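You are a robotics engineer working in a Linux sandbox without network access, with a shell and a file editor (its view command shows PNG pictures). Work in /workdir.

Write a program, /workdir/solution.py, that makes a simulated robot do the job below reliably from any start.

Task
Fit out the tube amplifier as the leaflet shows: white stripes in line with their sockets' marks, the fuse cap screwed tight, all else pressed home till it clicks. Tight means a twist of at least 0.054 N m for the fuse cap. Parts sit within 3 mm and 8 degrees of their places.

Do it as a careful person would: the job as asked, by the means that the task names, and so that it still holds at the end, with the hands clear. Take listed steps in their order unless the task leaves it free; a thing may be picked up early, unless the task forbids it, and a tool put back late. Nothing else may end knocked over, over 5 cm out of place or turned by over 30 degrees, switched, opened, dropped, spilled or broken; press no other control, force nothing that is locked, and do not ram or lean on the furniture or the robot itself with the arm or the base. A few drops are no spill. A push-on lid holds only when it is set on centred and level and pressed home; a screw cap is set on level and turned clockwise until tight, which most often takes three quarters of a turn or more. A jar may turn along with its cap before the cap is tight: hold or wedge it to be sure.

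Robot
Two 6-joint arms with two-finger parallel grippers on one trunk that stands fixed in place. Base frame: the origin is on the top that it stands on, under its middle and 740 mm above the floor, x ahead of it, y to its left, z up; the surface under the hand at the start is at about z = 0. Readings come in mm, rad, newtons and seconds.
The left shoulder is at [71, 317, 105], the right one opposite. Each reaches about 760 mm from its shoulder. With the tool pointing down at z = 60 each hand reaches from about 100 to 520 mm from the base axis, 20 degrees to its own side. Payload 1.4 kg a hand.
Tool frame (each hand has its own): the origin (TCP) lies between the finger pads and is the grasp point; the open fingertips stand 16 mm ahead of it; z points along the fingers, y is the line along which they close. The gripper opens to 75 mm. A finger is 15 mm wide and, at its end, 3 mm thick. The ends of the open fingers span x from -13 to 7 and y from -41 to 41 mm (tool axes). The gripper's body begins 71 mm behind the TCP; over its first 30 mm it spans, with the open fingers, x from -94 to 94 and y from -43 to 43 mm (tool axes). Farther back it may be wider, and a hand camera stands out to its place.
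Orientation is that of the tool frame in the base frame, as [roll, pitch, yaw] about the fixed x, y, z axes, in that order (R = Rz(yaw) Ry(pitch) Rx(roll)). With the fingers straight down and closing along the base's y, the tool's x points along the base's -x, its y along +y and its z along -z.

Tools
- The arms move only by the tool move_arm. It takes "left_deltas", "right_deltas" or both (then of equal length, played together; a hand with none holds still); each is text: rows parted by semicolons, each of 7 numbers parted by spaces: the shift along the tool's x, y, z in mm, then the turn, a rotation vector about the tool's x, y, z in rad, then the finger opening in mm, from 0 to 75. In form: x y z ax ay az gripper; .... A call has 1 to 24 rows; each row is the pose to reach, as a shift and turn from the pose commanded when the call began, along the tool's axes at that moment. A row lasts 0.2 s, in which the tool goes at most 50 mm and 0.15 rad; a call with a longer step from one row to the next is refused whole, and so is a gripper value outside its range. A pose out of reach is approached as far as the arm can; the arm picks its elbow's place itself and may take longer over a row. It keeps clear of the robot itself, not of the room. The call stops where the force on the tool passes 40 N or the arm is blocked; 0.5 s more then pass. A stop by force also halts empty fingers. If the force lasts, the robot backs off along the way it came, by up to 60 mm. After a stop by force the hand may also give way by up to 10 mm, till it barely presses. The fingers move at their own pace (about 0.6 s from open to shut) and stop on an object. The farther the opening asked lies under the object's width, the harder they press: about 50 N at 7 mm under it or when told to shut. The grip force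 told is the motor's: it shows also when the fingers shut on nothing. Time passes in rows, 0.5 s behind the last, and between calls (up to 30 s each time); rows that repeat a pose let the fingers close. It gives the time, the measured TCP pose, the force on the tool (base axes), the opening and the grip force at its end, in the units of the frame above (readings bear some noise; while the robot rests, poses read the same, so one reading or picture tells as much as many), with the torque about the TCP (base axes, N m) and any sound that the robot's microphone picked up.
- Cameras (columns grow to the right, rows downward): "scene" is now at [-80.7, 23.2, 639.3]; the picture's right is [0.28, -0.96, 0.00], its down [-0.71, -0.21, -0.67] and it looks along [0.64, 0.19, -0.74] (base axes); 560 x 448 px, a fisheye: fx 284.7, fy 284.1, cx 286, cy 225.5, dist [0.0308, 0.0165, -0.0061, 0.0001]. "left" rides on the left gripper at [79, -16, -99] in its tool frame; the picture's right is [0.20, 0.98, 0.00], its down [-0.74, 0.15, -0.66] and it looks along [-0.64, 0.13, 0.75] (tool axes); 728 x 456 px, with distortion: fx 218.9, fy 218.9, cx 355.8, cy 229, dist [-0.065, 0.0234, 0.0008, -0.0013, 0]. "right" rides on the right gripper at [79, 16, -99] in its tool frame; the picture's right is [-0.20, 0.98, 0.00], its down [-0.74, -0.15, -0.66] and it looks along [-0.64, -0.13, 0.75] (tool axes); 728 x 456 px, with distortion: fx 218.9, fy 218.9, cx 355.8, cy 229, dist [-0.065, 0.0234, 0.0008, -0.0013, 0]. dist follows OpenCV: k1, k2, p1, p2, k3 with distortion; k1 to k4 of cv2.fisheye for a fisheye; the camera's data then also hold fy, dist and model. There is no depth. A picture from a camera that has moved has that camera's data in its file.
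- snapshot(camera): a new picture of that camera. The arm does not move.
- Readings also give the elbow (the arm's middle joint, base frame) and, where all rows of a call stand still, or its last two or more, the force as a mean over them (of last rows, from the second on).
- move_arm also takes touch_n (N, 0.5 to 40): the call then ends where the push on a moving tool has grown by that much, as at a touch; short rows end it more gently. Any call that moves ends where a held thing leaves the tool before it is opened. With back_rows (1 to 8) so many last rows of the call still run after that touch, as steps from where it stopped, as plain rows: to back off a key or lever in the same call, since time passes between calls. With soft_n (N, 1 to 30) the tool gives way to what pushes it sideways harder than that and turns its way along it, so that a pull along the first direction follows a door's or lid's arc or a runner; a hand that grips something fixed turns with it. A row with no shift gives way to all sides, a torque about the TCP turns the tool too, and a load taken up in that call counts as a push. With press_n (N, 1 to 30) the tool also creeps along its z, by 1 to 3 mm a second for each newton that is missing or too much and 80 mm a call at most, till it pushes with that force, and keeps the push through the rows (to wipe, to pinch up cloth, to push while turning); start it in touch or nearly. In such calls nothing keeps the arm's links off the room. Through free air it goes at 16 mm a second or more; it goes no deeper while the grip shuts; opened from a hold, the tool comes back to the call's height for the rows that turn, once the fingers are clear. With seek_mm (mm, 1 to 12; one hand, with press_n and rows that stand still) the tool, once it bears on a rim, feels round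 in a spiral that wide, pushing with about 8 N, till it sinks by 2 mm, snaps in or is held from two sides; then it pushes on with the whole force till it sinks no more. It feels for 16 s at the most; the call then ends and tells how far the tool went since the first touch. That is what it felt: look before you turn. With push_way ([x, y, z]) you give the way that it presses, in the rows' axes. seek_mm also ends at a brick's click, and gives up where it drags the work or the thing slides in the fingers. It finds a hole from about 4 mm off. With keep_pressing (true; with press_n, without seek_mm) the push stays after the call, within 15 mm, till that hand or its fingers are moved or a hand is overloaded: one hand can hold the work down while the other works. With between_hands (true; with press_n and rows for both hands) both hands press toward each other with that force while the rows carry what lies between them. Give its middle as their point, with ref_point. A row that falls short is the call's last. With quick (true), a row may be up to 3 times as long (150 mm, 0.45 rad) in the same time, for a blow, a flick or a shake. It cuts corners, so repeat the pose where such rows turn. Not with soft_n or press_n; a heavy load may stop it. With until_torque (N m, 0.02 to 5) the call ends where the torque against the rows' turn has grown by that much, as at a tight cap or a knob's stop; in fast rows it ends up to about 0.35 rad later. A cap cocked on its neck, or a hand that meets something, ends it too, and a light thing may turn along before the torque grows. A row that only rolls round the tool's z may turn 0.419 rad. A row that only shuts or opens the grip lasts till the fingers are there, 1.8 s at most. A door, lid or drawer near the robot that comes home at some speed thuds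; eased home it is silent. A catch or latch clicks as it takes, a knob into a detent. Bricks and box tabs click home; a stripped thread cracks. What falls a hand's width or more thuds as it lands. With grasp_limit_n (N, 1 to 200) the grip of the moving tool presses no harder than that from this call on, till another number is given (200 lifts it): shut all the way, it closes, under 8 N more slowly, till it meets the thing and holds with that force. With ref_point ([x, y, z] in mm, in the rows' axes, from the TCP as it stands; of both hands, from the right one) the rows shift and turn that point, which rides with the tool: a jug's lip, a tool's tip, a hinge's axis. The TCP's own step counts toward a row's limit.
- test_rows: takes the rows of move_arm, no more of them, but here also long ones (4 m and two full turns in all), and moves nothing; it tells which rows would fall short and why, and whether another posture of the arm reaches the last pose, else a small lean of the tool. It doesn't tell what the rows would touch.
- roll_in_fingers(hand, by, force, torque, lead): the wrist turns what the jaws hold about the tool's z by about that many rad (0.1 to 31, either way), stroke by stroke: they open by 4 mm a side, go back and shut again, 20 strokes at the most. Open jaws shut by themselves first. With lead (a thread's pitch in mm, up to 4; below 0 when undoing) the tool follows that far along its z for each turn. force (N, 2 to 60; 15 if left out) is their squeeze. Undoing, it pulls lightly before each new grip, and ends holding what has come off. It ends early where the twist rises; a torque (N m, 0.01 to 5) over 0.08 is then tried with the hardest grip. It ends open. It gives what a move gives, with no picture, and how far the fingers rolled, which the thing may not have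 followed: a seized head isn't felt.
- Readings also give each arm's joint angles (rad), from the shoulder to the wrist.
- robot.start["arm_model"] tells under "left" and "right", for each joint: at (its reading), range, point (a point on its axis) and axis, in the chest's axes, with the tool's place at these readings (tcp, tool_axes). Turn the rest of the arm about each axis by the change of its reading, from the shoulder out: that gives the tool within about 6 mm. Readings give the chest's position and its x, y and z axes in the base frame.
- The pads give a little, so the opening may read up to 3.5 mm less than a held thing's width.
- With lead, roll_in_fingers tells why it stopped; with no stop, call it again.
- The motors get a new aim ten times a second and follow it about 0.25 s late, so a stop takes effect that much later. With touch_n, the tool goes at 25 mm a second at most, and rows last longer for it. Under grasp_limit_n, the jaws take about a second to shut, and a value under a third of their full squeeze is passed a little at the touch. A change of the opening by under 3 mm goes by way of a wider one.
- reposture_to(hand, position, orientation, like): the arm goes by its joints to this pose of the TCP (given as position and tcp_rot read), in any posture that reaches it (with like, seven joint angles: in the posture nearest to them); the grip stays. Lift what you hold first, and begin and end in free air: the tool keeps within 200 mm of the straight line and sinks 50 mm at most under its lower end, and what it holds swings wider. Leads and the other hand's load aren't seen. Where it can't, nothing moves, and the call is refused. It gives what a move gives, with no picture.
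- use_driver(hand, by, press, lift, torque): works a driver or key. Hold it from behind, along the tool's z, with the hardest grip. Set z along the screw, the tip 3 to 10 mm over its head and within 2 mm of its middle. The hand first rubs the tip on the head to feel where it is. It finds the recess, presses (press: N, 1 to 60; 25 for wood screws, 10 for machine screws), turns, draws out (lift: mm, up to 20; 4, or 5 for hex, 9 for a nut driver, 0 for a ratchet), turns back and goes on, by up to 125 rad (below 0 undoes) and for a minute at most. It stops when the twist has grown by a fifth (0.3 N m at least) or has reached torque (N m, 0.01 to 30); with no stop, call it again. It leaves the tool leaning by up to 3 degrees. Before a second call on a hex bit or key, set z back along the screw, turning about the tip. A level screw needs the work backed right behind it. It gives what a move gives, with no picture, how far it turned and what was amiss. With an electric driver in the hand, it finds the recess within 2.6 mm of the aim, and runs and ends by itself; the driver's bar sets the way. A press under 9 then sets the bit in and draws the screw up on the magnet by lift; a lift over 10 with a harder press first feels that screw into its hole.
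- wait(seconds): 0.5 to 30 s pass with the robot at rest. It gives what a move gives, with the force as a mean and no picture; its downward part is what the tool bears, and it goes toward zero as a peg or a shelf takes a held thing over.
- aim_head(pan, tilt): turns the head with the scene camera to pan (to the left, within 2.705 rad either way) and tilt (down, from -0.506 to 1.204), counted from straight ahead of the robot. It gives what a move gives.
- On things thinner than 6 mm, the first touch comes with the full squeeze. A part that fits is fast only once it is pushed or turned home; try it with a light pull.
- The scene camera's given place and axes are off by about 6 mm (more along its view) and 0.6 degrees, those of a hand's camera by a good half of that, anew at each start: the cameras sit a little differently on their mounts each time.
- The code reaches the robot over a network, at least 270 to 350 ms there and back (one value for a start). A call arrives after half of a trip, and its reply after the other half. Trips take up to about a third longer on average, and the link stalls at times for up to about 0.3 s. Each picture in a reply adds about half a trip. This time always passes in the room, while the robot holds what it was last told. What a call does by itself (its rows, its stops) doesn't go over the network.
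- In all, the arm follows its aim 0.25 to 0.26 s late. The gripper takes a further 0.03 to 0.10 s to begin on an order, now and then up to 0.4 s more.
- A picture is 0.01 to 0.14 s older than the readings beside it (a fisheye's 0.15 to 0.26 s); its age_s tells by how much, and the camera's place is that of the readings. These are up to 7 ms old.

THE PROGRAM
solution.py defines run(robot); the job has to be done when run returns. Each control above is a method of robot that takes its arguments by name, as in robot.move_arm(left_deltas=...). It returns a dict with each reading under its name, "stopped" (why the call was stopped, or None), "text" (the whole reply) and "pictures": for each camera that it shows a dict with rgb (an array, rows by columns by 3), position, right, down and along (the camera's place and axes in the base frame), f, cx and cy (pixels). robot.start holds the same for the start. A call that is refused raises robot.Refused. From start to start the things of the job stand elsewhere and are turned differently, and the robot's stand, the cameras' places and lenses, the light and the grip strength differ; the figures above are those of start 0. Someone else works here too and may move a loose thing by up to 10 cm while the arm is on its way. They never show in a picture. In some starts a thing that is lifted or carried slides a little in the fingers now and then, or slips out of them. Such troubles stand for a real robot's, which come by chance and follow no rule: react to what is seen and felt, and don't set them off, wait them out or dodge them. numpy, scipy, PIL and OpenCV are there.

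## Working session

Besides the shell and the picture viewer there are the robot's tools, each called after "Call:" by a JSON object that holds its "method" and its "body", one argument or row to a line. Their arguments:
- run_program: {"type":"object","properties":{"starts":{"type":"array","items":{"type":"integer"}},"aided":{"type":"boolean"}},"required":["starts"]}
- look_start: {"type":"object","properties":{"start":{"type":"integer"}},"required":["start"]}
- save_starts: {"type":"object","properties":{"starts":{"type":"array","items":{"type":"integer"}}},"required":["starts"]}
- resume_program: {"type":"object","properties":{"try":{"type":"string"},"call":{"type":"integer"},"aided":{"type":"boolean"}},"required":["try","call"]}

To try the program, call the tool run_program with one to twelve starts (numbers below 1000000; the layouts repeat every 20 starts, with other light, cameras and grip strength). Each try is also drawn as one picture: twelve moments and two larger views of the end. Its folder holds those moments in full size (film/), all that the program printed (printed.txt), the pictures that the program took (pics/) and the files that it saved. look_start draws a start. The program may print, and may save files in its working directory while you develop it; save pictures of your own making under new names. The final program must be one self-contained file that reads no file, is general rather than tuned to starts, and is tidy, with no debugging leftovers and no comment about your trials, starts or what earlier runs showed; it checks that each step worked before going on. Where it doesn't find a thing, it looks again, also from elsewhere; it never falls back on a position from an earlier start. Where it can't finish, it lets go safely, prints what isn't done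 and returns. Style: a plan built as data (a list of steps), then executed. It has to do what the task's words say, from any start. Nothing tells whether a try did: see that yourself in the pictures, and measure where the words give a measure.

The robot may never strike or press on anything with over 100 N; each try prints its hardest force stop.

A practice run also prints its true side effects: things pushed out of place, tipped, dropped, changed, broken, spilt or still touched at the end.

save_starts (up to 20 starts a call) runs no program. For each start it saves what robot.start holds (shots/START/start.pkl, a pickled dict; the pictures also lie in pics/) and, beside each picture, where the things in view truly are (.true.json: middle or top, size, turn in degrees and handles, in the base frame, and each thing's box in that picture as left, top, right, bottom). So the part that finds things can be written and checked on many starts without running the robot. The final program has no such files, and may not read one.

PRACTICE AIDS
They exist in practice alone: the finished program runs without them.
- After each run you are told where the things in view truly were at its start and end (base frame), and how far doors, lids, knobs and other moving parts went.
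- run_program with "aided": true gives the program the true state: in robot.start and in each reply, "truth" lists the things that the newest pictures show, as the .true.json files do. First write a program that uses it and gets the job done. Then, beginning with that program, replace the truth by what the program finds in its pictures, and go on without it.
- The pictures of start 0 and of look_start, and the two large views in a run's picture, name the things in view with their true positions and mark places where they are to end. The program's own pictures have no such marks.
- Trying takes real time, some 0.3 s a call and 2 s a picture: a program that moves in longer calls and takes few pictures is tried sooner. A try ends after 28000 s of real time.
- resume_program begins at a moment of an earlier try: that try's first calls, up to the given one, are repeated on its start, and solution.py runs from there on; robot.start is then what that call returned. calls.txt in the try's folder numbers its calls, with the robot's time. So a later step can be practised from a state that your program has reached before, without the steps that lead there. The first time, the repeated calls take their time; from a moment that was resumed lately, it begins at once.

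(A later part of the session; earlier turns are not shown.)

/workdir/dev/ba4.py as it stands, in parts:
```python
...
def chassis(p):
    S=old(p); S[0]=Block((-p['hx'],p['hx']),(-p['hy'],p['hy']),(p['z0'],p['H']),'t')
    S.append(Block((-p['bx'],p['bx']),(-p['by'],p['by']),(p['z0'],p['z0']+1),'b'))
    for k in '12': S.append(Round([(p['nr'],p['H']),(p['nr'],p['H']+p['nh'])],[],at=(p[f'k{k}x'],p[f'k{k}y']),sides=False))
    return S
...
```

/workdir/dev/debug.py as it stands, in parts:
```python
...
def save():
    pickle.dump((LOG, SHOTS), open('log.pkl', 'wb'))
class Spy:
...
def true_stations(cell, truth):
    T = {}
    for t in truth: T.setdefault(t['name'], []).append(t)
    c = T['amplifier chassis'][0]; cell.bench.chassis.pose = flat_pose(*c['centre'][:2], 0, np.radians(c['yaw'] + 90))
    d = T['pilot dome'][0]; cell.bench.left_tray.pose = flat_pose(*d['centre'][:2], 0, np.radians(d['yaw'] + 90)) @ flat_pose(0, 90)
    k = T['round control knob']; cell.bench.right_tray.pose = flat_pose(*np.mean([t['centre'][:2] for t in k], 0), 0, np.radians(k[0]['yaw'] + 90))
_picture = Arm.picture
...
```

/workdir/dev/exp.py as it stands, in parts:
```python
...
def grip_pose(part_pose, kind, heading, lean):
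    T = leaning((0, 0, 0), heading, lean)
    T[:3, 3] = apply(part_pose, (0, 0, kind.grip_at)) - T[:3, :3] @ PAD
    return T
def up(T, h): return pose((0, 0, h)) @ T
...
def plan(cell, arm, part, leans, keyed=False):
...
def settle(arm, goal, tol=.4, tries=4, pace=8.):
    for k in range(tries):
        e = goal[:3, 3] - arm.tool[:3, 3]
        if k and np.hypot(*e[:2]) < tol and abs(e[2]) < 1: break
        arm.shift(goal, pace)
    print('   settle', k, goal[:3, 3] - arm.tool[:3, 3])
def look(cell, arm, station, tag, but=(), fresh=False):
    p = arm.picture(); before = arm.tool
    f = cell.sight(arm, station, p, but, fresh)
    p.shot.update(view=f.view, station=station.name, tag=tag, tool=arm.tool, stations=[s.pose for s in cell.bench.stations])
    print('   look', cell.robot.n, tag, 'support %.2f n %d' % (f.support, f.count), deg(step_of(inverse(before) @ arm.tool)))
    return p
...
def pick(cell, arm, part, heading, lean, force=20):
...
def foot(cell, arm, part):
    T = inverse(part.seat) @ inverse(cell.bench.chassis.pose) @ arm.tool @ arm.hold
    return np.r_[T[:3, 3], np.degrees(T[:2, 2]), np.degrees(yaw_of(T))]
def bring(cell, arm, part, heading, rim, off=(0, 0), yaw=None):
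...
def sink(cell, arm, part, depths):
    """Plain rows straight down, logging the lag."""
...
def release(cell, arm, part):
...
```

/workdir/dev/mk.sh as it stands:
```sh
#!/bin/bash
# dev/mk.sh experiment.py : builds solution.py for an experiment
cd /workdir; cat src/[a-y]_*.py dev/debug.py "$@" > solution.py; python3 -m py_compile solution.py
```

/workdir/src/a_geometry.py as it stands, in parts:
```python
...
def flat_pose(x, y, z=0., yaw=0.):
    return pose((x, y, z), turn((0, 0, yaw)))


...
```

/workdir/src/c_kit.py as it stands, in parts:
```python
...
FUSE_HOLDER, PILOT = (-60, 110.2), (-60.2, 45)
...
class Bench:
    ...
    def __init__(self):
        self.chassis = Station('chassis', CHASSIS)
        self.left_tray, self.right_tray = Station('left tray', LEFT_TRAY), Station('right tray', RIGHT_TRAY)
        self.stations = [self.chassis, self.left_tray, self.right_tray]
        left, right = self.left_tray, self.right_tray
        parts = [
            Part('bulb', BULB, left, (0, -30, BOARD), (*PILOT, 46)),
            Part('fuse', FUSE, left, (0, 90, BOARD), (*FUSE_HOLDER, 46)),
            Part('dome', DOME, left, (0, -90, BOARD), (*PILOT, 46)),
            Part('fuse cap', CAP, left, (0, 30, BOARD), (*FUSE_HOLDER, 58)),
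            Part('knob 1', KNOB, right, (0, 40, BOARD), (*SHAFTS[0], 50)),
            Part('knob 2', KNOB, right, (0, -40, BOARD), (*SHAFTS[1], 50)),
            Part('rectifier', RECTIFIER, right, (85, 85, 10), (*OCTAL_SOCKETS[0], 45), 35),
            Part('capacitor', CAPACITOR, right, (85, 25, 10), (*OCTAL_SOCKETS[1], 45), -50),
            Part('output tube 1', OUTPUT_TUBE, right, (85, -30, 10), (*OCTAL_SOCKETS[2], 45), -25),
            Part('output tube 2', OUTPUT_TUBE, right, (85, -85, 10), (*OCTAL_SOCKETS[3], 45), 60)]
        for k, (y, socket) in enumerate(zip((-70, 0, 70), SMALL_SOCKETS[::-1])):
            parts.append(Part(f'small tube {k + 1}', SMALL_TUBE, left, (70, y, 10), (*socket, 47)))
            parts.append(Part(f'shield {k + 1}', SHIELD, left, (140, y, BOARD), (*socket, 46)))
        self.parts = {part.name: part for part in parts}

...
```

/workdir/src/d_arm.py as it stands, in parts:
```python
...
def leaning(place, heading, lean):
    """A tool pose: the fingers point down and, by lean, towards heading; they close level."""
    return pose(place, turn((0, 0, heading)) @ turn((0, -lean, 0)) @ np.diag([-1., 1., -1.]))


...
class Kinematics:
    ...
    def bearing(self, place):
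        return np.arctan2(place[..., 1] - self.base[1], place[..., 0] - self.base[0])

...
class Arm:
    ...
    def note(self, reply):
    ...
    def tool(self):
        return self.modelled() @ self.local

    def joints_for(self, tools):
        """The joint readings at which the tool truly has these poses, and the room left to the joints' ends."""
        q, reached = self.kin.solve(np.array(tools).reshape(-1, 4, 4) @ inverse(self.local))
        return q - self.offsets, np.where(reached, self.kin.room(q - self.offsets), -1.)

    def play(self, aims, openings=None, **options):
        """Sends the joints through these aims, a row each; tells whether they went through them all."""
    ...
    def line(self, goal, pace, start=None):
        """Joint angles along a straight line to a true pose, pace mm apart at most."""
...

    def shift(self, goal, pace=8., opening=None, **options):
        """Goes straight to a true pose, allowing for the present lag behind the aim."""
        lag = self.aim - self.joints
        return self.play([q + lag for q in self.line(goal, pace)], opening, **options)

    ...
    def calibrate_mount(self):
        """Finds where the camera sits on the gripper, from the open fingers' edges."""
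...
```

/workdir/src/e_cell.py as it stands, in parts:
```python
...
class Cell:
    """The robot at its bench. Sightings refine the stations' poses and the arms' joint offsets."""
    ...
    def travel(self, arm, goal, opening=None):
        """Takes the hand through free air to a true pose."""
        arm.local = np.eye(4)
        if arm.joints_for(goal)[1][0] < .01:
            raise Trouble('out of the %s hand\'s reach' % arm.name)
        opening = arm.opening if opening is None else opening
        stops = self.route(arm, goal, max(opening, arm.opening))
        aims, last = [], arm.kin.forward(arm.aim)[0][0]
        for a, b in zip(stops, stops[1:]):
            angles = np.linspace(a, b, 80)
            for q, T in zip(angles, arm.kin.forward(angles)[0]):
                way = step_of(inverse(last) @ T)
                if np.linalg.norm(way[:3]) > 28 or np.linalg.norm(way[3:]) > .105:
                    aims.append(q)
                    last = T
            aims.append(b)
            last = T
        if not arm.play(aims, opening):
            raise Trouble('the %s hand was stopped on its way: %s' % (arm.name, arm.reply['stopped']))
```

View /workdir/v/a.png

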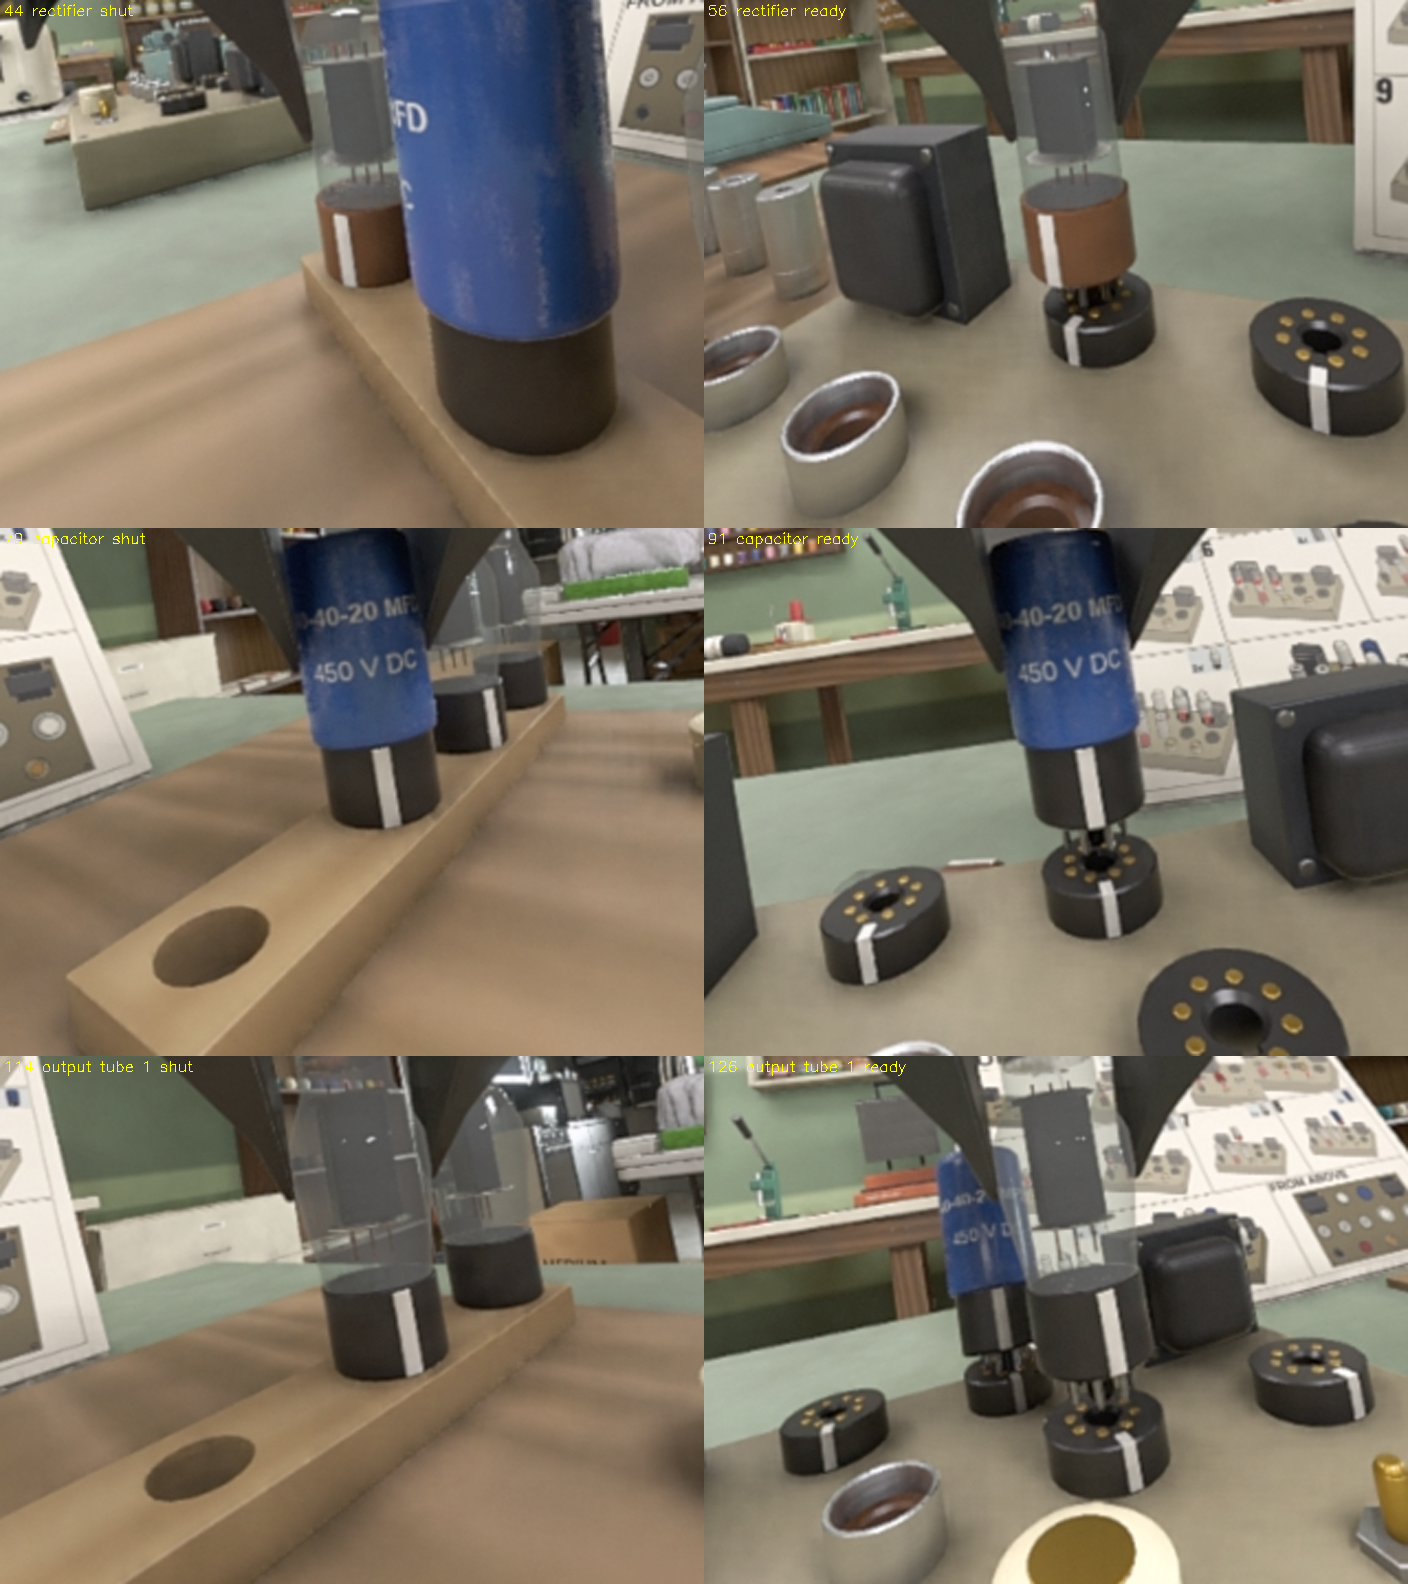

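```bash
cd /workdir; python3 - <<'EOF'
s=open('src/d_arm.py').read()
s=s.replace('''        return self.play([q + lag for q in self.line(goal, pace)], opening, **options)''','''        aims = [q + lag for q in self.line(goal, pace)]
        return self.play(aims + aims[-1:] * rests, opening, **options)''').replace("def shift(self, goal, pace=8., opening=None, **options)","def shift(self, goal, pace=8., opening=None, rests=2, **options)")
open('src/d_arm.py','w').write(s)
s=open('src/e_cell.py').read()
s=s.replace("if not arm.play(aims, opening):","if not arm.play(aims + aims[-1:] * 2, opening):")
open('src/e_cell.py','w').write(s)
s=open('dev/debug.py').read()
s=s.replace('''    d = T['pilot dome'][0]; cell.bench.left_tray.pose = flat_pose(*d['centre'][:2], 0, np.radians(d['yaw'] + 90)) @ flat_pose(0, 90)
''','''    for name, y in (('pilot dome', 90), ('fuse cap', -30), ('pilot bulb', 30), ('glass fuse', -90)):
        if name in T:
            d = T[name][0]; cell.bench.left_tray.pose = flat_pose(*d['centre'][:2], 0, np.radians(d['yaw'] + 90)) @ flat_pose(0, y); break
''')
open('dev/debug.py','w').write(s)
EOF
cat > dev/e7.py <<'EOF'
def run(robot):
    try:
        robot = Spy(robot); cell = Cell(robot); true_stations(cell, robot.start['truth']); B = cell.bench; L = cell.left
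        p = (190, 340, 130); cell.travel(L, leaning(p, L.kin.bearing(np.array(p)), .15), 75); print('mount', L.calibrate_mount(), L.mount[:3, 3])
        part = B.parts['fuse']
        lean, h0, h1 = plan(cell, L, part, [0, 5])
        pick(cell, L, part, h0, lean, 200); bring(cell, L, part, h1, 66); sink(cell, L, part, [10, 24, 27]); release(cell, L, part)
        part = B.parts['fuse cap']
        lean, h0, h1 = plan(cell, L, part, [0])
        pick(cell, L, part, h0, lean, 20); bring(cell, L, part, h1, 78); sink(cell, L, part, [8, 16, 20, 24]); look(cell, L, B.chassis, 'on')
        for k in range(3):
            r = robot.roll_in_fingers(hand='left', by=6.0, force=10, torque=.075, lead=2.)
            L.note(r); L.aim = L.joints.copy(); L.opening = L.width
            print('   rolled', foot(cell, L, part), L.force, L.width, r['time'])
            p = look(cell, L, B.chassis, 'rolled', but=[part]); print([t for t in p.shot['truth'] if t['name'] == 'fuse cap'])
        release(cell, L, part)
    finally:
        save()
EOF
dev/mk.sh dev/exp.py dev/e7.py
```

```text
(no output)
```

Call:
{"method": "run_program", "body": {
  "starts": [7,2,0,11],
  "aided": true
}}

```text
start 7: the program ran to its end; ended at 209 s after 67 calls; force stops 0; side effects: none; picture: runs/010_start7/film.png
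truly, at the start (base frame, mm): amplifier chassis middle [331.0, 179.0, 54.0], turned -86.0 degrees; glass fuse middle [250.0, 583.0, 24.0], turned -89.0 degrees; fuse cap middle [251.0, 523.0, 20.0], turned -89.0 degrees; pilot dome middle [252.0, 403.0, 27.0], turned -89.0 degrees; round control knob middle [253.0, -204.0, 18.0], turned -94.0 degrees; round control knob middle [248.0, -284.0, 18.0], turned -94.0 degrees; small tube middle [320.0, 564.0, 38.0], turned -89.0 degrees; small tube middle [321.0, 494.0, 38.0], turned -89.0 degrees; small tube middle [322.0, 424.0, 38.0], turned -89.0 degrees; tube shield middle [390.0, 564.0, 38.0], turned -89.0 degrees; tube shield middle [391.0, 494.0, 38.0], turned -89.0 degrees; tube shield middle [392.0, 424.0, 38.0], turned -89.0 degrees; rectifier tube middle [341.0, -165.0, 54.0], turned -59.0 degrees; can capacitor middle [337.0, -225.0, 54.0], turned -144.0 degrees; output tube middle [333.0, -280.0, 64.0], turned -119.0 degrees; output tube middle [329.0, -334.0, 64.0], turned -34.0 degrees
truly, at the end (base frame, mm): amplifier chassis middle [331.0, 179.0, 54.0], turned -86.0 degrees; fuse cap middle [264.0, 285.0, 75.0], turned 117.0 degrees; pilot dome middle [252.0, 403.0, 27.0], turned -89.0 degrees; round control knob middle [253.0, -204.0, 18.0], turned -94.0 degrees; round control knob middle [248.0, -284.0, 18.0], turned -94.0 degrees; small tube middle [320.0, 564.0, 38.0], turned -89.0 degrees; small tube middle [321.0, 494.0, 38.0], turned -89.0 degrees; small tube middle [322.0, 424.0, 38.0], turned -89.0 degrees; tube shield middle [391.0, 494.0, 38.0], turned -89.0 degrees; tube shield middle [392.0, 424.0, 38.0], turned -89.0 degrees; rectifier tube middle [341.0, -165.0, 54.0], turned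 -59.0 degrees; can capacitor middle [337.0, -225.0, 54.0], turned -144.0 degrees; output tube middle [333.0, -280.0, 64.0], turned -119.0 degrees; output tube middle [329.0, -334.0, 64.0], turned -34.0 degrees; amplifier parts board middle [335.0, -250.0, 11.0], turned -94.0 degrees; amplifier parts board middle [351.0, 494.0, 10.0], turned -89.0 degrees
21]
   hold support 0.90 n 54 step [-0.08  0.28 -0.55 -1.43  1.51  0.  ]
   settle 1 [0.02 0.2  0.69]
   look 47 fuse cap near support 0.71 n 849 [ 0.35 -0.07 -0.08 -0.01  0.13  0.04]
   settle 3 [-0.6   0.6   0.04]
   look 52 fuse cap ready support 0.71 n 840 [-0.07  0.89  0.27  0.07 -0.09 -0.42]
   foot [  0.88   0.21  22.7   -0.1    0.   -62.64]
   sink 8 foot [ -0.17   1.15  15.31  -0.09   0.06 -62.41] F [ 0.6  -0.01  0.49] lag [ 1.  1. -0. -1.  1.  0.] tau [ 0.   -0.11 -0.28 -0.13  0.03 -0.01]
   sink 16 foot [  0.76   1.68   8.06  -0.39   0.08 -62.58] F [ 1.22 -0.22  1.08] lag [ 3.  3.  1. -0.  0.  5.] tau [-0.02 -0.16 -0.52 -0.2  -0.    0.05]
   sink 20 foot [ -0.34   1.18   5.2   -0.22   0.27 -62.41] F [-0.1  -0.48  1.74] lag [ 4.  6.  3. -7.  4.  3.] tau [ 0.05 -0.28 -0.31  0.12  0.05  0.06]
   sink 24 foot [ -0.06   0.14   5.18  -0.48   0.15 -62.52] F [ 2.48 -0.35  6.03] lag [ -3.  11.  15. -20.   1.  -2.] tau [ 0.06 -1.08 -1.91 -0.31 -0.02 -0.04]
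   look 57 on support 0.70 n 795 [-0.07 -0.23 -0.02  0.03  0.05 -0.03]
   [58 roll_in_fingers] None | fingers rolled: 1.78 | strokes: 4
   rolled [ -3.59  -3.86   2.07  -0.24  -0.44 170.77] [ 0.05  0.55 -0.02] 74.8 148.1
   look 59 rolled support 0.68 n 847 [1.04 0.12 0.92 0.65 0.75 0.15]
[{'name': 'fuse cap', 'centre': [264.0, 285.0, 75.0], 'size': [23.0, 23.0, 24.0], 'yaw': 111.0, 'tilt': 0, 'foot_top_z': [63.0, 87.0]}]
   [60 roll_in_fingers] the grip shut on nothing | fingers rolled: 0.0 | strokes: 0 | stopped: the grip shut on nothing
   rolled [-15.58 -10.54   5.44   0.71  -1.57 167.23] [-0.68  0.09 -0.47] 0.2 199.7
   look 61 rolled support 0.66 n 1088 [-0.43  0.74  0.22  0.11 -0.04  0.16]
[{'name': 'fuse cap', 'centre': [264.0, 285.0, 75.0], 'size': [23.0, 23.0, 24.0], 'yaw': 117.0, 'tilt': 0, 'foot_top_z': [63.0, 87.0]}]
   [62 roll_in_fingers] the jaws are shut, and hold nothing | fingers rolled: 0.0 | strokes: 0 | stopped: the jaws are shut, and hold nothing
   rolled [-15.42 -11.35   5.19   0.77  -1.68 167.12] [-0.41  0.02 -0.27] 0.2 202.5
   look 63 rolled support 0.66 n 1090 [-0.05 -0.05 -0.06 -0.   -0.05  0.06]
[{'name': 'fuse cap', 'centre': [264.0, 285.0, 75.0], 'size': [23.0, 23.0, 24.0], 'yaw': 117.0, 'tilt': 0, 'foot_top_z': [63.0, 87.0]}]
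   eased [-15.5  -11.34   5.25   0.81  -1.65 167.07] [-0.44  0.05 -0.3 ]
   look 67 fuse cap left support 0.69 n 989 [ 0.09 -0.19  0.67 -0.16 -0.01 -0.15]
   truth [('fuse cap', [264.0, 285.0, 75.0], [63.0, 87.0], 117.0, 0)] [260.65 280.71  63.25]

start 2: the program ran to its end; ended at 317 s after 64 calls; force stops 0; side effects: none; picture: runs/010_start2/film.png
truly, at the start (base frame, mm): amplifier chassis middle [315.0, 152.0, 54.0], turned -80.0 degrees; glass fuse middle [201.0, 570.0, 24.0], turned -89.0 degrees; pilot bulb middle [203.0, 450.0, 22.0], turned -89.0 degrees; fuse cap middle [202.0, 510.0, 20.0], turned -89.0 degrees; pilot dome middle [204.0, 390.0, 27.0], turned -89.0 degrees; round control knob middle [211.0, -193.0, 18.0], turned -89.0 degrees; round control knob middle [212.0, -273.0, 18.0], turned -89.0 degrees; small tube middle [272.0, 551.0, 38.0], turned -89.0 degrees; small tube middle [273.0, 481.0, 38.0], turned -89.0 degrees; small tube middle [274.0, 411.0, 38.0], turned -89.0 degrees; tube shield middle [342.0, 552.0, 38.0], turned -89.0 degrees; tube shield middle [343.0, 482.0, 38.0], turned -89.0 degrees; tube shield middle [344.0, 412.0, 38.0], turned -89.0 degrees; rectifier tube middle [295.0, -147.0, 54.0], turned -54.0 degrees; can capacitor middle [296.0, -207.0, 54.0], turned -139.0 degrees; output tube middle [297.0, -262.0, 64.0], turned -114.0 degrees
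truly, at the end (base frame, mm): amplifier chassis middle [315.0, 152.0, 54.0], turned -80.0 degrees; fuse cap middle [236.0, 249.0, 74.0], turned 58.0 degrees; pilot dome middle [204.0, 390.0, 27.0], turned -89.0 degrees; round control knob middle [211.0, -193.0, 18.0], turned -89.0 degrees; round control knob middle [212.0, -273.0, 18.0], turned -89.0 degrees; small tube middle [273.0, 481.0, 38.0], turned -89.0 degrees; small tube middle [274.0, 411.0, 38.0], turned -89.0 degrees; tube shield middle [343.0, 482.0, 38.0], turned -89.0 degrees; tube shield middle [344.0, 412.0, 38.0], turned -89.0 degrees; rectifier tube middle [295.0, -147.0, 54.0], turned -54.0 degrees; can capacitor middle [296.0, -207.0, 54.0], turned -139.0 degrees; output tube middle [297.0, -262.0, 64.0], turned -114.0 degrees; output tube middle [297.0, -317.0, 64.0], turned -29.0 degrees; amplifier parts board middle [296.0, -232.0, 11.0], turned -89.0 degrees; amplifier parts board middle [303.0, 482.0, 10.0], turned -89.0 degrees; amplifier leaflet middle [588.0, -57.0, 133.0], turned -90.0 degrees
0.12]
   hold support 0.81 n 52 step [ 0.05 -0.03 -0.37  1.17 -1.69  0.01]
   settle 1 [-0.12  0.44  0.32]
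   look 47 fuse cap near support 0.71 n 662 [-0.2  -0.38  0.3   0.03  0.03  0.3 ]
   settle 1 [ 0.14 -0.25  0.43]
   look 49 fuse cap ready support 0.70 n 634 [ 0.04 -0.56 -0.16  0.1   0.05  0.03]
   foot [ -0.61  -0.19  22.73   0.57  -0.03 -88.55]
   sink 8 foot [ -0.04  -0.49  15.73   0.42   0.05 -88.49] F [-0.06 -0.21  0.87] lag [-1.  0.  7. -4. -1. -3.] tau [ 0.05 -0.16 -0.2   0.02 -0.01 -0.  ]
   sink 16 foot [ -0.98  -0.49   7.22   0.57  -0.03 -88.55] F [-0.2  -0.24  0.85] lag [-3. -0.  4. -5. -2. -5.] tau [ 0.06 -0.11 -0.11  0.09 -0.03  0.  ]
   sink 20 foot [ -0.58  -0.68   5.62   0.47   0.02 -88.55] F [ 0.77 -0.69  4.74] lag [ -3.   2.  12. -13.  -1.  -4.] tau [ 0.07 -0.87 -1.31 -0.09 -0.02  0.03]
   sink 24 foot [ -0.45  -0.5    5.52   0.47   0.02 -88.55] F [ 1.58 -0.7   7.94] lag [ -2.   5.  26. -29.  -1.  -3.] tau [ 0.01 -1.32 -2.09 -0.04  0.04  0.04]
   look 54 on support 0.69 n 575 [-0.08  0.51 -0.16 -0.1   0.05 -0.03]
   [55 roll_in_fingers] None | fingers rolled: 1.274 | strokes: 3
   rolled [ -2.22  -0.68   3.49   1.08   1.4  171.57] [ 0.32 -0.68  0.05] 75.0 150.4
   look 56 rolled support 0.65 n 762 [ 0.06  0.27 -0.66  0.73  0.71  0.2 ]
[{'name': 'fuse cap', 'centre': [236.0, 249.0, 75.0], 'size': [23.0, 23.0, 24.0], 'yaw': 120.0, 'tilt': 0, 'foot_top_z': [63.0, 87.0]}]
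   [57 roll_in_fingers] the twist at the wrist rose to the torque asked for | fingers rolled: 0.89 | strokes: 3 | stopped: the twist at the wrist rose to the torque asked for
   rolled [  -0.44   -0.89    3.72    2.04   -0.03 -119.24] [-0.42  0.64 -0.62] 74.8 231.0
   look 58 rolled support 0.70 n 584 [-0.14 -0.02 -0.06 -1.13 -0.4  -0.64]
[{'name': 'fuse cap', 'centre': [236.0, 249.0, 75.0], 'size': [23.0, 23.0, 24.0], 'yaw': 69.0, 'tilt': 0, 'foot_top_z': [63.0, 87.0]}]
   [59 roll_in_fingers] None | fingers rolled: 0.192 | strokes: 3
   rolled [ -2.79  -0.41   0.96   1.06   1.2  159.58] [ 0.53 -0.57 -0.13] 74.8 308.0
   look 60 rolled support 0.67 n 875 [-0.05  0.38  0.52  1.29  0.44  0.37]
[{'name': 'fuse cap', 'centre': [236.0, 249.0, 74.0], 'size': [23.0, 23.0, 24.0], 'yaw': 58.0, 'tilt': 0, 'foot_top_z': [62.0, 86.0]}]
   eased [ -2.77  -0.28   0.44   1.51  -0.1  159.2 ] [ 0.55 -0.55  0.2 ]
   look 64 fuse cap left support 0.69 n 977 [-0.41  0.38  0.31 -0.14 -0.04  0.11]
   truth [('fuse cap', [236.0, 249.0, 74.0], [62.0, 86.0], 58.0, 0)] [235.98 247.27  58.44]

start 0: the program ran to its end; ended at 284 s after 64 calls; force stops 0; side effects: none; picture: runs/010_start0/film.png
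truly, at the start (base frame, mm): amplifier chassis middle [326.0, 152.0, 54.0], turned -90.0 degrees; glass fuse middle [273.0, 583.0, 24.0], turned -93.0 degrees; pilot bulb middle [267.0, 463.0, 22.0], turned -93.0 degrees; fuse cap middle [270.0, 523.0, 20.0], turned -93.0 degrees; pilot dome middle [263.0, 403.0, 27.0], turned -93.0 degrees; round control knob middle [274.0, -190.0, 18.0], turned -98.0 degrees; round control knob middle [262.0, -269.0, 18.0], turned -98.0 degrees; small tube middle [342.0, 559.0, 38.0], turned -93.0 degrees; small tube middle [338.0, 489.0, 38.0], turned -93.0 degrees; small tube middle [334.0, 419.0, 38.0], turned -93.0 degrees; tube shield middle [412.0, 555.0, 38.0], turned -93.0 degrees; tube shield middle [408.0, 485.0, 38.0], turned -93.0 degrees; tube shield middle [404.0, 415.0, 38.0], turned -93.0 degrees; rectifier tube middle [365.0, -157.0, 54.0], turned -63.0 degrees; can capacitor middle [356.0, -217.0, 54.0], turned -148.0 degrees; output tube middle [348.0, -271.0, 64.0], turned -123.0 degrees
truly, at the end (base frame, mm): amplifier chassis middle [326.0, 152.0, 54.0], turned -90.0 degrees; fuse cap middle [265.0, 262.0, 74.0], turned 40.0 degrees; pilot dome middle [263.0, 403.0, 27.0], turned -93.0 degrees; round control knob middle [274.0, -190.0, 18.0], turned -98.0 degrees; round control knob middle [262.0, -269.0, 18.0], turned -98.0 degrees; small tube middle [334.0, 419.0, 38.0], turned -93.0 degrees; tube shield middle [404.0, 415.0, 38.0], turned -93.0 degrees; rectifier tube middle [365.0, -157.0, 54.0], turned -63.0 degrees; can capacitor middle [356.0, -217.0, 54.0], turned -148.0 degrees; output tube middle [348.0, -271.0, 64.0], turned -123.0 degrees; output tube middle [340.0, -326.0, 64.0],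 turned -38.0 degrees; amplifier parts board middle [352.0, -241.0, 11.0], turned -98.0 degrees; amplifier parts board middle [368.0, 487.0, 10.0], turned -93.0 degrees; amplifier leaflet middle [630.0, -60.0, 133.0], turned -90.0 degrees
.06 -0.17  0.08]
   hold support 0.82 n 56 step [ 0.09  0.33 -0.56 -1.4   1.3   0.  ]
   settle 1 [0.55 0.44 0.37]
   look 47 fuse cap near support 0.69 n 881 [ 0.19 -0.2   0.28  0.01 -0.02  0.01]
   settle 1 [0.13 0.28 0.68]
   look 49 fuse cap ready support 0.68 n 850 [ 0.03 -0.43  0.62  0.1   0.03  0.21]
   foot [ -0.26  -0.71  21.7    0.09   0.05 -63.46]
   sink 8 foot [  0.03  -0.83  14.3    0.09   0.05 -63.46] F [ 0.25 -0.23  0.57] lag [-3.  2.  7. -8. -2. -3.] tau [ 0.04 -0.1  -0.18 -0.02 -0.03  0.01]
   sink 16 foot [  0.03  -0.22   5.89   0.09   0.04 -63.46] F [1.07 0.1  1.5 ] lag [-1.  2.  5. -6. -2. -1.] tau [-0.07 -0.28 -0.55 -0.13  0.07 -0.  ]
   sink 20 foot [  0.24  -0.22   5.19   0.09   0.03 -63.57] F [ 1.29 -0.01  5.02] lag [ -1.   4.  17. -20.  -2.   0.] tau [-0.07 -0.88 -1.22  0.08 -0.06  0.01]
   sink 24 foot [  0.34  -0.43   4.99   0.09   0.04 -63.57] F [2.78 0.23 9.14] lag [ -2.   6.  30. -35.  -2.  -0.] tau [-0.2  -1.74 -2.46 -0.06  0.03  0.01]
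   look 54 on support 0.67 n 800 [ 0.37  0.41 -0.38 -0.07 -0.01 -0.04]
   [55 roll_in_fingers] None | fingers rolled: 0.96 | strokes: 3
   rolled [  -2.88    2.14    4.47    0.43    0.41 -173.88] [ 0.18 -0.29  0.01] 74.6 144.8
   look 56 rolled support 0.62 n 723 [-1.92 -0.99 -0.8  -0.13 -0.06 -0.04]
[{'name': 'fuse cap', 'centre': [265.0, 262.0, 75.0], 'size': [23.0, 23.0, 24.0], 'yaw': 151.0, 'tilt': 0, 'foot_top_z': [63.0, 87.0]}]
   [57 roll_in_fingers] the twist at the wrist rose to the torque asked for | fingers rolled: 0.349 | strokes: 2 | stopped: the twist at the wrist rose to the torque asked for
   rolled [ -0.03  -0.77  -0.68   0.67  -0.05 -81.44] [ 0.28  0.   -0.11] 74.7 209.8
   look 58 rolled support 0.69 n 528 [ 1.2   0.13  1.53  0.17 -0.02  0.05]
[{'name': 'fuse cap', 'centre': [265.0, 262.0, 75.0], 'size': [23.0, 23.0, 24.0], 'yaw': 129.0, 'tilt': 0, 'foot_top_z': [63.0, 87.0]}]
   [59 roll_in_fingers] None | fingers rolled: 1.606 | strokes: 4
   rolled [ -3.74  -1.8  -11.65   0.61  -0.52 167.21] [ 0.79 -0.17  0.02] 74.9 275.4
   look 60 rolled support 0.61 n 888 [-2.48  0.92 -1.41 -0.15  0.16 -0.07]
[{'name': 'fuse cap', 'centre': [265.0, 262.0, 74.0], 'size': [23.0, 23.0, 24.0], 'yaw': 40.0, 'tilt': 0, 'foot_top_z': [62.0, 86.0]}]
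   eased [ -4.93  -4.13 -10.24   0.39  -0.51 167.28] [ 0.42 -0.06  0.03]
   look 64 fuse cap left support 0.63 n 990 [ 0.08  0.49  0.36 -0.07 -0.13  0.06]
   truth [('fuse cap', [265.0, 262.0, 74.0], [62.0, 86.0], 40.0, 0)] [276.32 265.01  47.76]

start 11: the program ran to its end; ended at 153 s after 63 calls; force stops 0; side effects: none; picture: runs/010_start11/film.png
truly, at the start (base frame, mm): amplifier chassis middle [289.0, 183.0, 54.0], turned -95.0 degrees; glass fuse middle [208.0, 568.0, 24.0], turned -87.0 degrees; pilot bulb middle [214.0, 449.0, 22.0], turned -87.0 degrees; fuse cap middle [211.0, 509.0, 20.0], turned -87.0 degrees; pilot dome middle [217.0, 389.0, 27.0], turned -87.0 degrees; round control knob middle [219.0, -185.0, 18.0], turned -85.0 degrees; round control knob middle [226.0, -264.0, 18.0], turned -85.0 degrees; small tube middle [279.0, 552.0, 38.0], turned -87.0 degrees; small tube middle [283.0, 482.0, 38.0], turned -87.0 degrees; small tube middle [286.0, 412.0, 38.0], turned -87.0 degrees; tube shield middle [349.0, 555.0, 38.0], turned -87.0 degrees; tube shield middle [352.0, 485.0, 38.0], turned -87.0 degrees; tube shield middle [356.0, 415.0, 38.0], turned -87.0 degrees; rectifier tube middle [299.0, -132.0, 54.0], turned -50.0 degrees; can capacitor middle [305.0, -192.0, 54.0], turned -135.0 degrees; output tube middle [310.0, -246.0, 64.0], turned -110.0 degrees
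truly, at the end (base frame, mm): amplifier chassis middle [289.0, 183.0, 54.0], turned -95.0 degrees; fuse cap middle [237.0, 297.0, 75.0], turned 113.0 degrees; pilot dome middle [217.0, 389.0, 27.0], turned -87.0 degrees; round control knob middle [219.0, -185.0, 18.0], turned -85.0 degrees; round control knob middle [226.0, -264.0, 18.0], turned -85.0 degrees; small tube middle [279.0, 552.0, 38.0], turned -87.0 degrees; small tube middle [283.0, 482.0, 38.0], turned -87.0 degrees; tube shield middle [349.0, 555.0, 38.0], turned -87.0 degrees; tube shield middle [352.0, 485.0, 38.0], turned -87.0 degrees; rectifier tube middle [299.0, -132.0, 54.0], turned -50.0 degrees; can capacitor middle [305.0, -192.0, 54.0], turned -135.0 degrees; output tube middle [310.0, -246.0, 64.0], turned -110.0 degrees; output tube middle [315.0, -301.0, 64.0], turned -24.0 degrees; amplifier parts board middle [307.0, -217.0, 11.0], turned -85.0 degrees; amplifier parts board middle [313.0, 483.0, 10.0], turned -87.0 degrees; amplifier leaflet middle [580.0, -60.0, 133.0], turned -90.0 degrees
ook 46 fuse cap near support 0.75 n 997 [ 0.07 -0.09  0.02 -0.09 -0.07 -0.03]
   settle 1 [ 0.06 -0.13  0.39]
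   look 48 fuse cap ready support 0.74 n 971 [ 0.14 -0.22 -0.13  0.03 -0.03 -0.04]
   foot [ -0.13  -0.07  22.73  -0.17  -0.12 -42.54]
   sink 8 foot [  0.49  -0.71  14.33  -0.16  -0.13 -42.54] F [0.05 0.63 0.71] lag [ 2. -3.  7. -4. -4.  1.] tau [-0.12 -0.14 -0.18 -0.    0.11 -0.02]
   sink 16 foot [ -1.    -1.05   7.84  -0.15  -0.13 -42.54] F [0.71 0.57 2.55] lag [  0.   4.   8. -11.  -4.  -1.] tau [-0.11 -0.39 -0.7  -0.04  0.09 -0.03]
   sink 20 foot [ -0.1   -0.6    5.49  -0.26  -0.3  -42.54] F [0.31 0.87 3.86] lag [ -0.   3.  15. -16.  -7.  -1.] tau [-0.18 -0.52 -0.8   0.17  0.07 -0.03]
   sink 24 foot [ -0.11  -0.4    5.19  -0.26  -0.3  -42.54] F [1.14 0.27 7.97] lag [  1.   6.  28. -32.  -7.  -0.] tau [-0.12 -1.24 -1.96  0.07  0.05  0.03]
   look 53 on support 0.74 n 837 [ 0.2   0.51 -0.29 -0.02  0.14  0.03]
   [54 roll_in_fingers] the grip shut on nothing | fingers rolled: 1.92 | strokes: 2 | stopped: the grip shut on nothing
   rolled [  -0.07   -3.63   44.42   -0.39   -0.14 -175.88] [-0.12  0.16  0.07] 0.0 140.3
   look 55 rolled support 0.65 n 1132 [-1.02  0.08  1.68  0.67 -0.17  0.12]
[{'name': 'fuse cap', 'centre': [237.0, 297.0, 75.0], 'size': [23.0, 23.0, 24.0], 'yaw': 113.0, 'tilt': 0, 'foot_top_z': [63.0, 87.0]}]
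   [56 roll_in_fingers] the jaws are shut, and hold nothing | fingers rolled: 0.0 | strokes: 0 | stopped: the jaws are shut, and hold nothing
   rolled [  -0.85   -4.39   42.74    0.24   -0.43 -176.01] [ 0.05  0.08 -0.13] 0.0 143.2
   look 57 rolled support 0.65 n 1132 [-0.01 -0.   -0.01 -0.    0.    0.  ]
[{'name': 'fuse cap', 'centre': [237.0, 297.0, 75.0], 'size': [23.0, 23.0, 24.0], 'yaw': 113.0, 'tilt': 0, 'foot_top_z': [63.0, 87.0]}]
   [58 roll_in_fingers] the jaws are shut, and hold nothing | fingers rolled: 0.0 | strokes: 0 | stopped: the jaws are shut, and hold nothing
   rolled [  -0.86   -4.39   42.75    0.24   -0.43 -176.01] [-0.06  0.33  0.08] 0.0 146.2
   look 59 rolled support 0.65 n 1133 [ 0.    0.01  0.01 -0.   -0.   -0.  ]
[{'name': 'fuse cap', 'centre': [237.0, 297.0, 75.0], 'size': [23.0, 23.0, 24.0], 'yaw': 113.0, 'tilt': 0, 'foot_top_z': [63.0, 87.0]}]
   eased [  -0.85   -4.39   42.74    0.24   -0.43 -176.01] [0.08 0.01 0.24]
   look 63 fuse cap left support 0.68 n 1068 [ 0.42  0.44 -0.26  0.11 -0.06 -0.01]
   truth [('fuse cap', [237.0, 297.0, 75.0], [63.0, 87.0], 113.0, 0)] [235.57 289.41 100.74]
```

```bash
cd /workdir; python3 - <<'EOF'
s=open('src/c_kit.py').read()
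s=s.replace("(*FUSE_HOLDER, 58)","(*FUSE_HOLDER, 62)")
open('src/c_kit.py','w').write(s)
EOF
cat > dev/e7.py <<'EOF'
def run(robot):
    try:
        robot = Spy(robot); cell = Cell(robot); true_stations(cell, robot.start['truth']); B = cell.bench; L = cell.left
        p = (190, 340, 130); cell.travel(L, leaning(p, L.kin.bearing(np.array(p)), .15), 75); print('mount', L.calibrate_mount(), L.mount[:3, 3])
        part = B.parts['fuse']
        lean, h0, h1 = plan(cell, L, part, [0, 5])
        pick(cell, L, part, h0, lean, 200); bring(cell, L, part, h1, 66); sink(cell, L, part, [24]); release(cell, L, part)
        part = B.parts['fuse cap']
        lean, h0, h1 = plan(cell, L, part, [0])
        b = L.kin.bearing((B.chassis.pose @ part.seat)[:3, 3])
        pick(cell, L, part, h0, lean, 20); bring(cell, L, part, b + 1.2, 78); sink(cell, L, part, [16, 20]); look(cell, L, B.chassis, 'on')
        z = L.tool[2, 3]
        def G(h, dz=0):
            T = grip_pose(B.chassis.pose @ part.seat, part.kind, h, 0); T[2, 3] = z + dz; return T
        part.station, part.pose, L.held = B.chassis, part.seat, None
        for k, force in enumerate([6, 6, 6, 6, 12, 25, 200]):
            if k:
                L.play([L.aim] * 3, 32); L.shift(G(b + 1.2), 30); look(cell, L, B.chassis, 'back', but=[part]); settle(L, G(b + 1.2), .5, 2)
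            L.play([L.aim] * 6, 0, grasp_limit_n=force)
            print('STROKE', force, 'grip', L.reply['left_grip_force'], L.width); out = []
            lag = L.aim - L.joints; hs = np.linspace(b + 1.2, b - 1.2, 21); Q = L.joints_for([G(h, -1.5 * (i > 0)) for i, h in enumerate(hs)])[0] + lag * (k > 0)
            for i in range(1, 21, 4):
                L.play(list(Q[i:i + 4])); out.append('%.2f/%.0f/%.1f' % (L.reply['left_torque'][2], 1000 * (L.aim - L.joints)[5], L.force[2]))
            p = look(cell, L, B.chassis, 'turned', but=[part])
            print('  Tz/lag/Fz', ' '.join(out), [(t['yaw'], t['foot_top_z'], t['tilt']) for t in p.shot['truth'] if t['name'] == 'fuse cap'], 'off', (L.tool - G(b - 1.2))[:3, 3])
        L.play([L.aim] * 3, 32); L.shift(up(L.tool, 30))
    finally:
        save()
        print('\n' * 40)
EOF
dev/mk.sh dev/exp.py dev/e7.py
```

```text
(no output)
```

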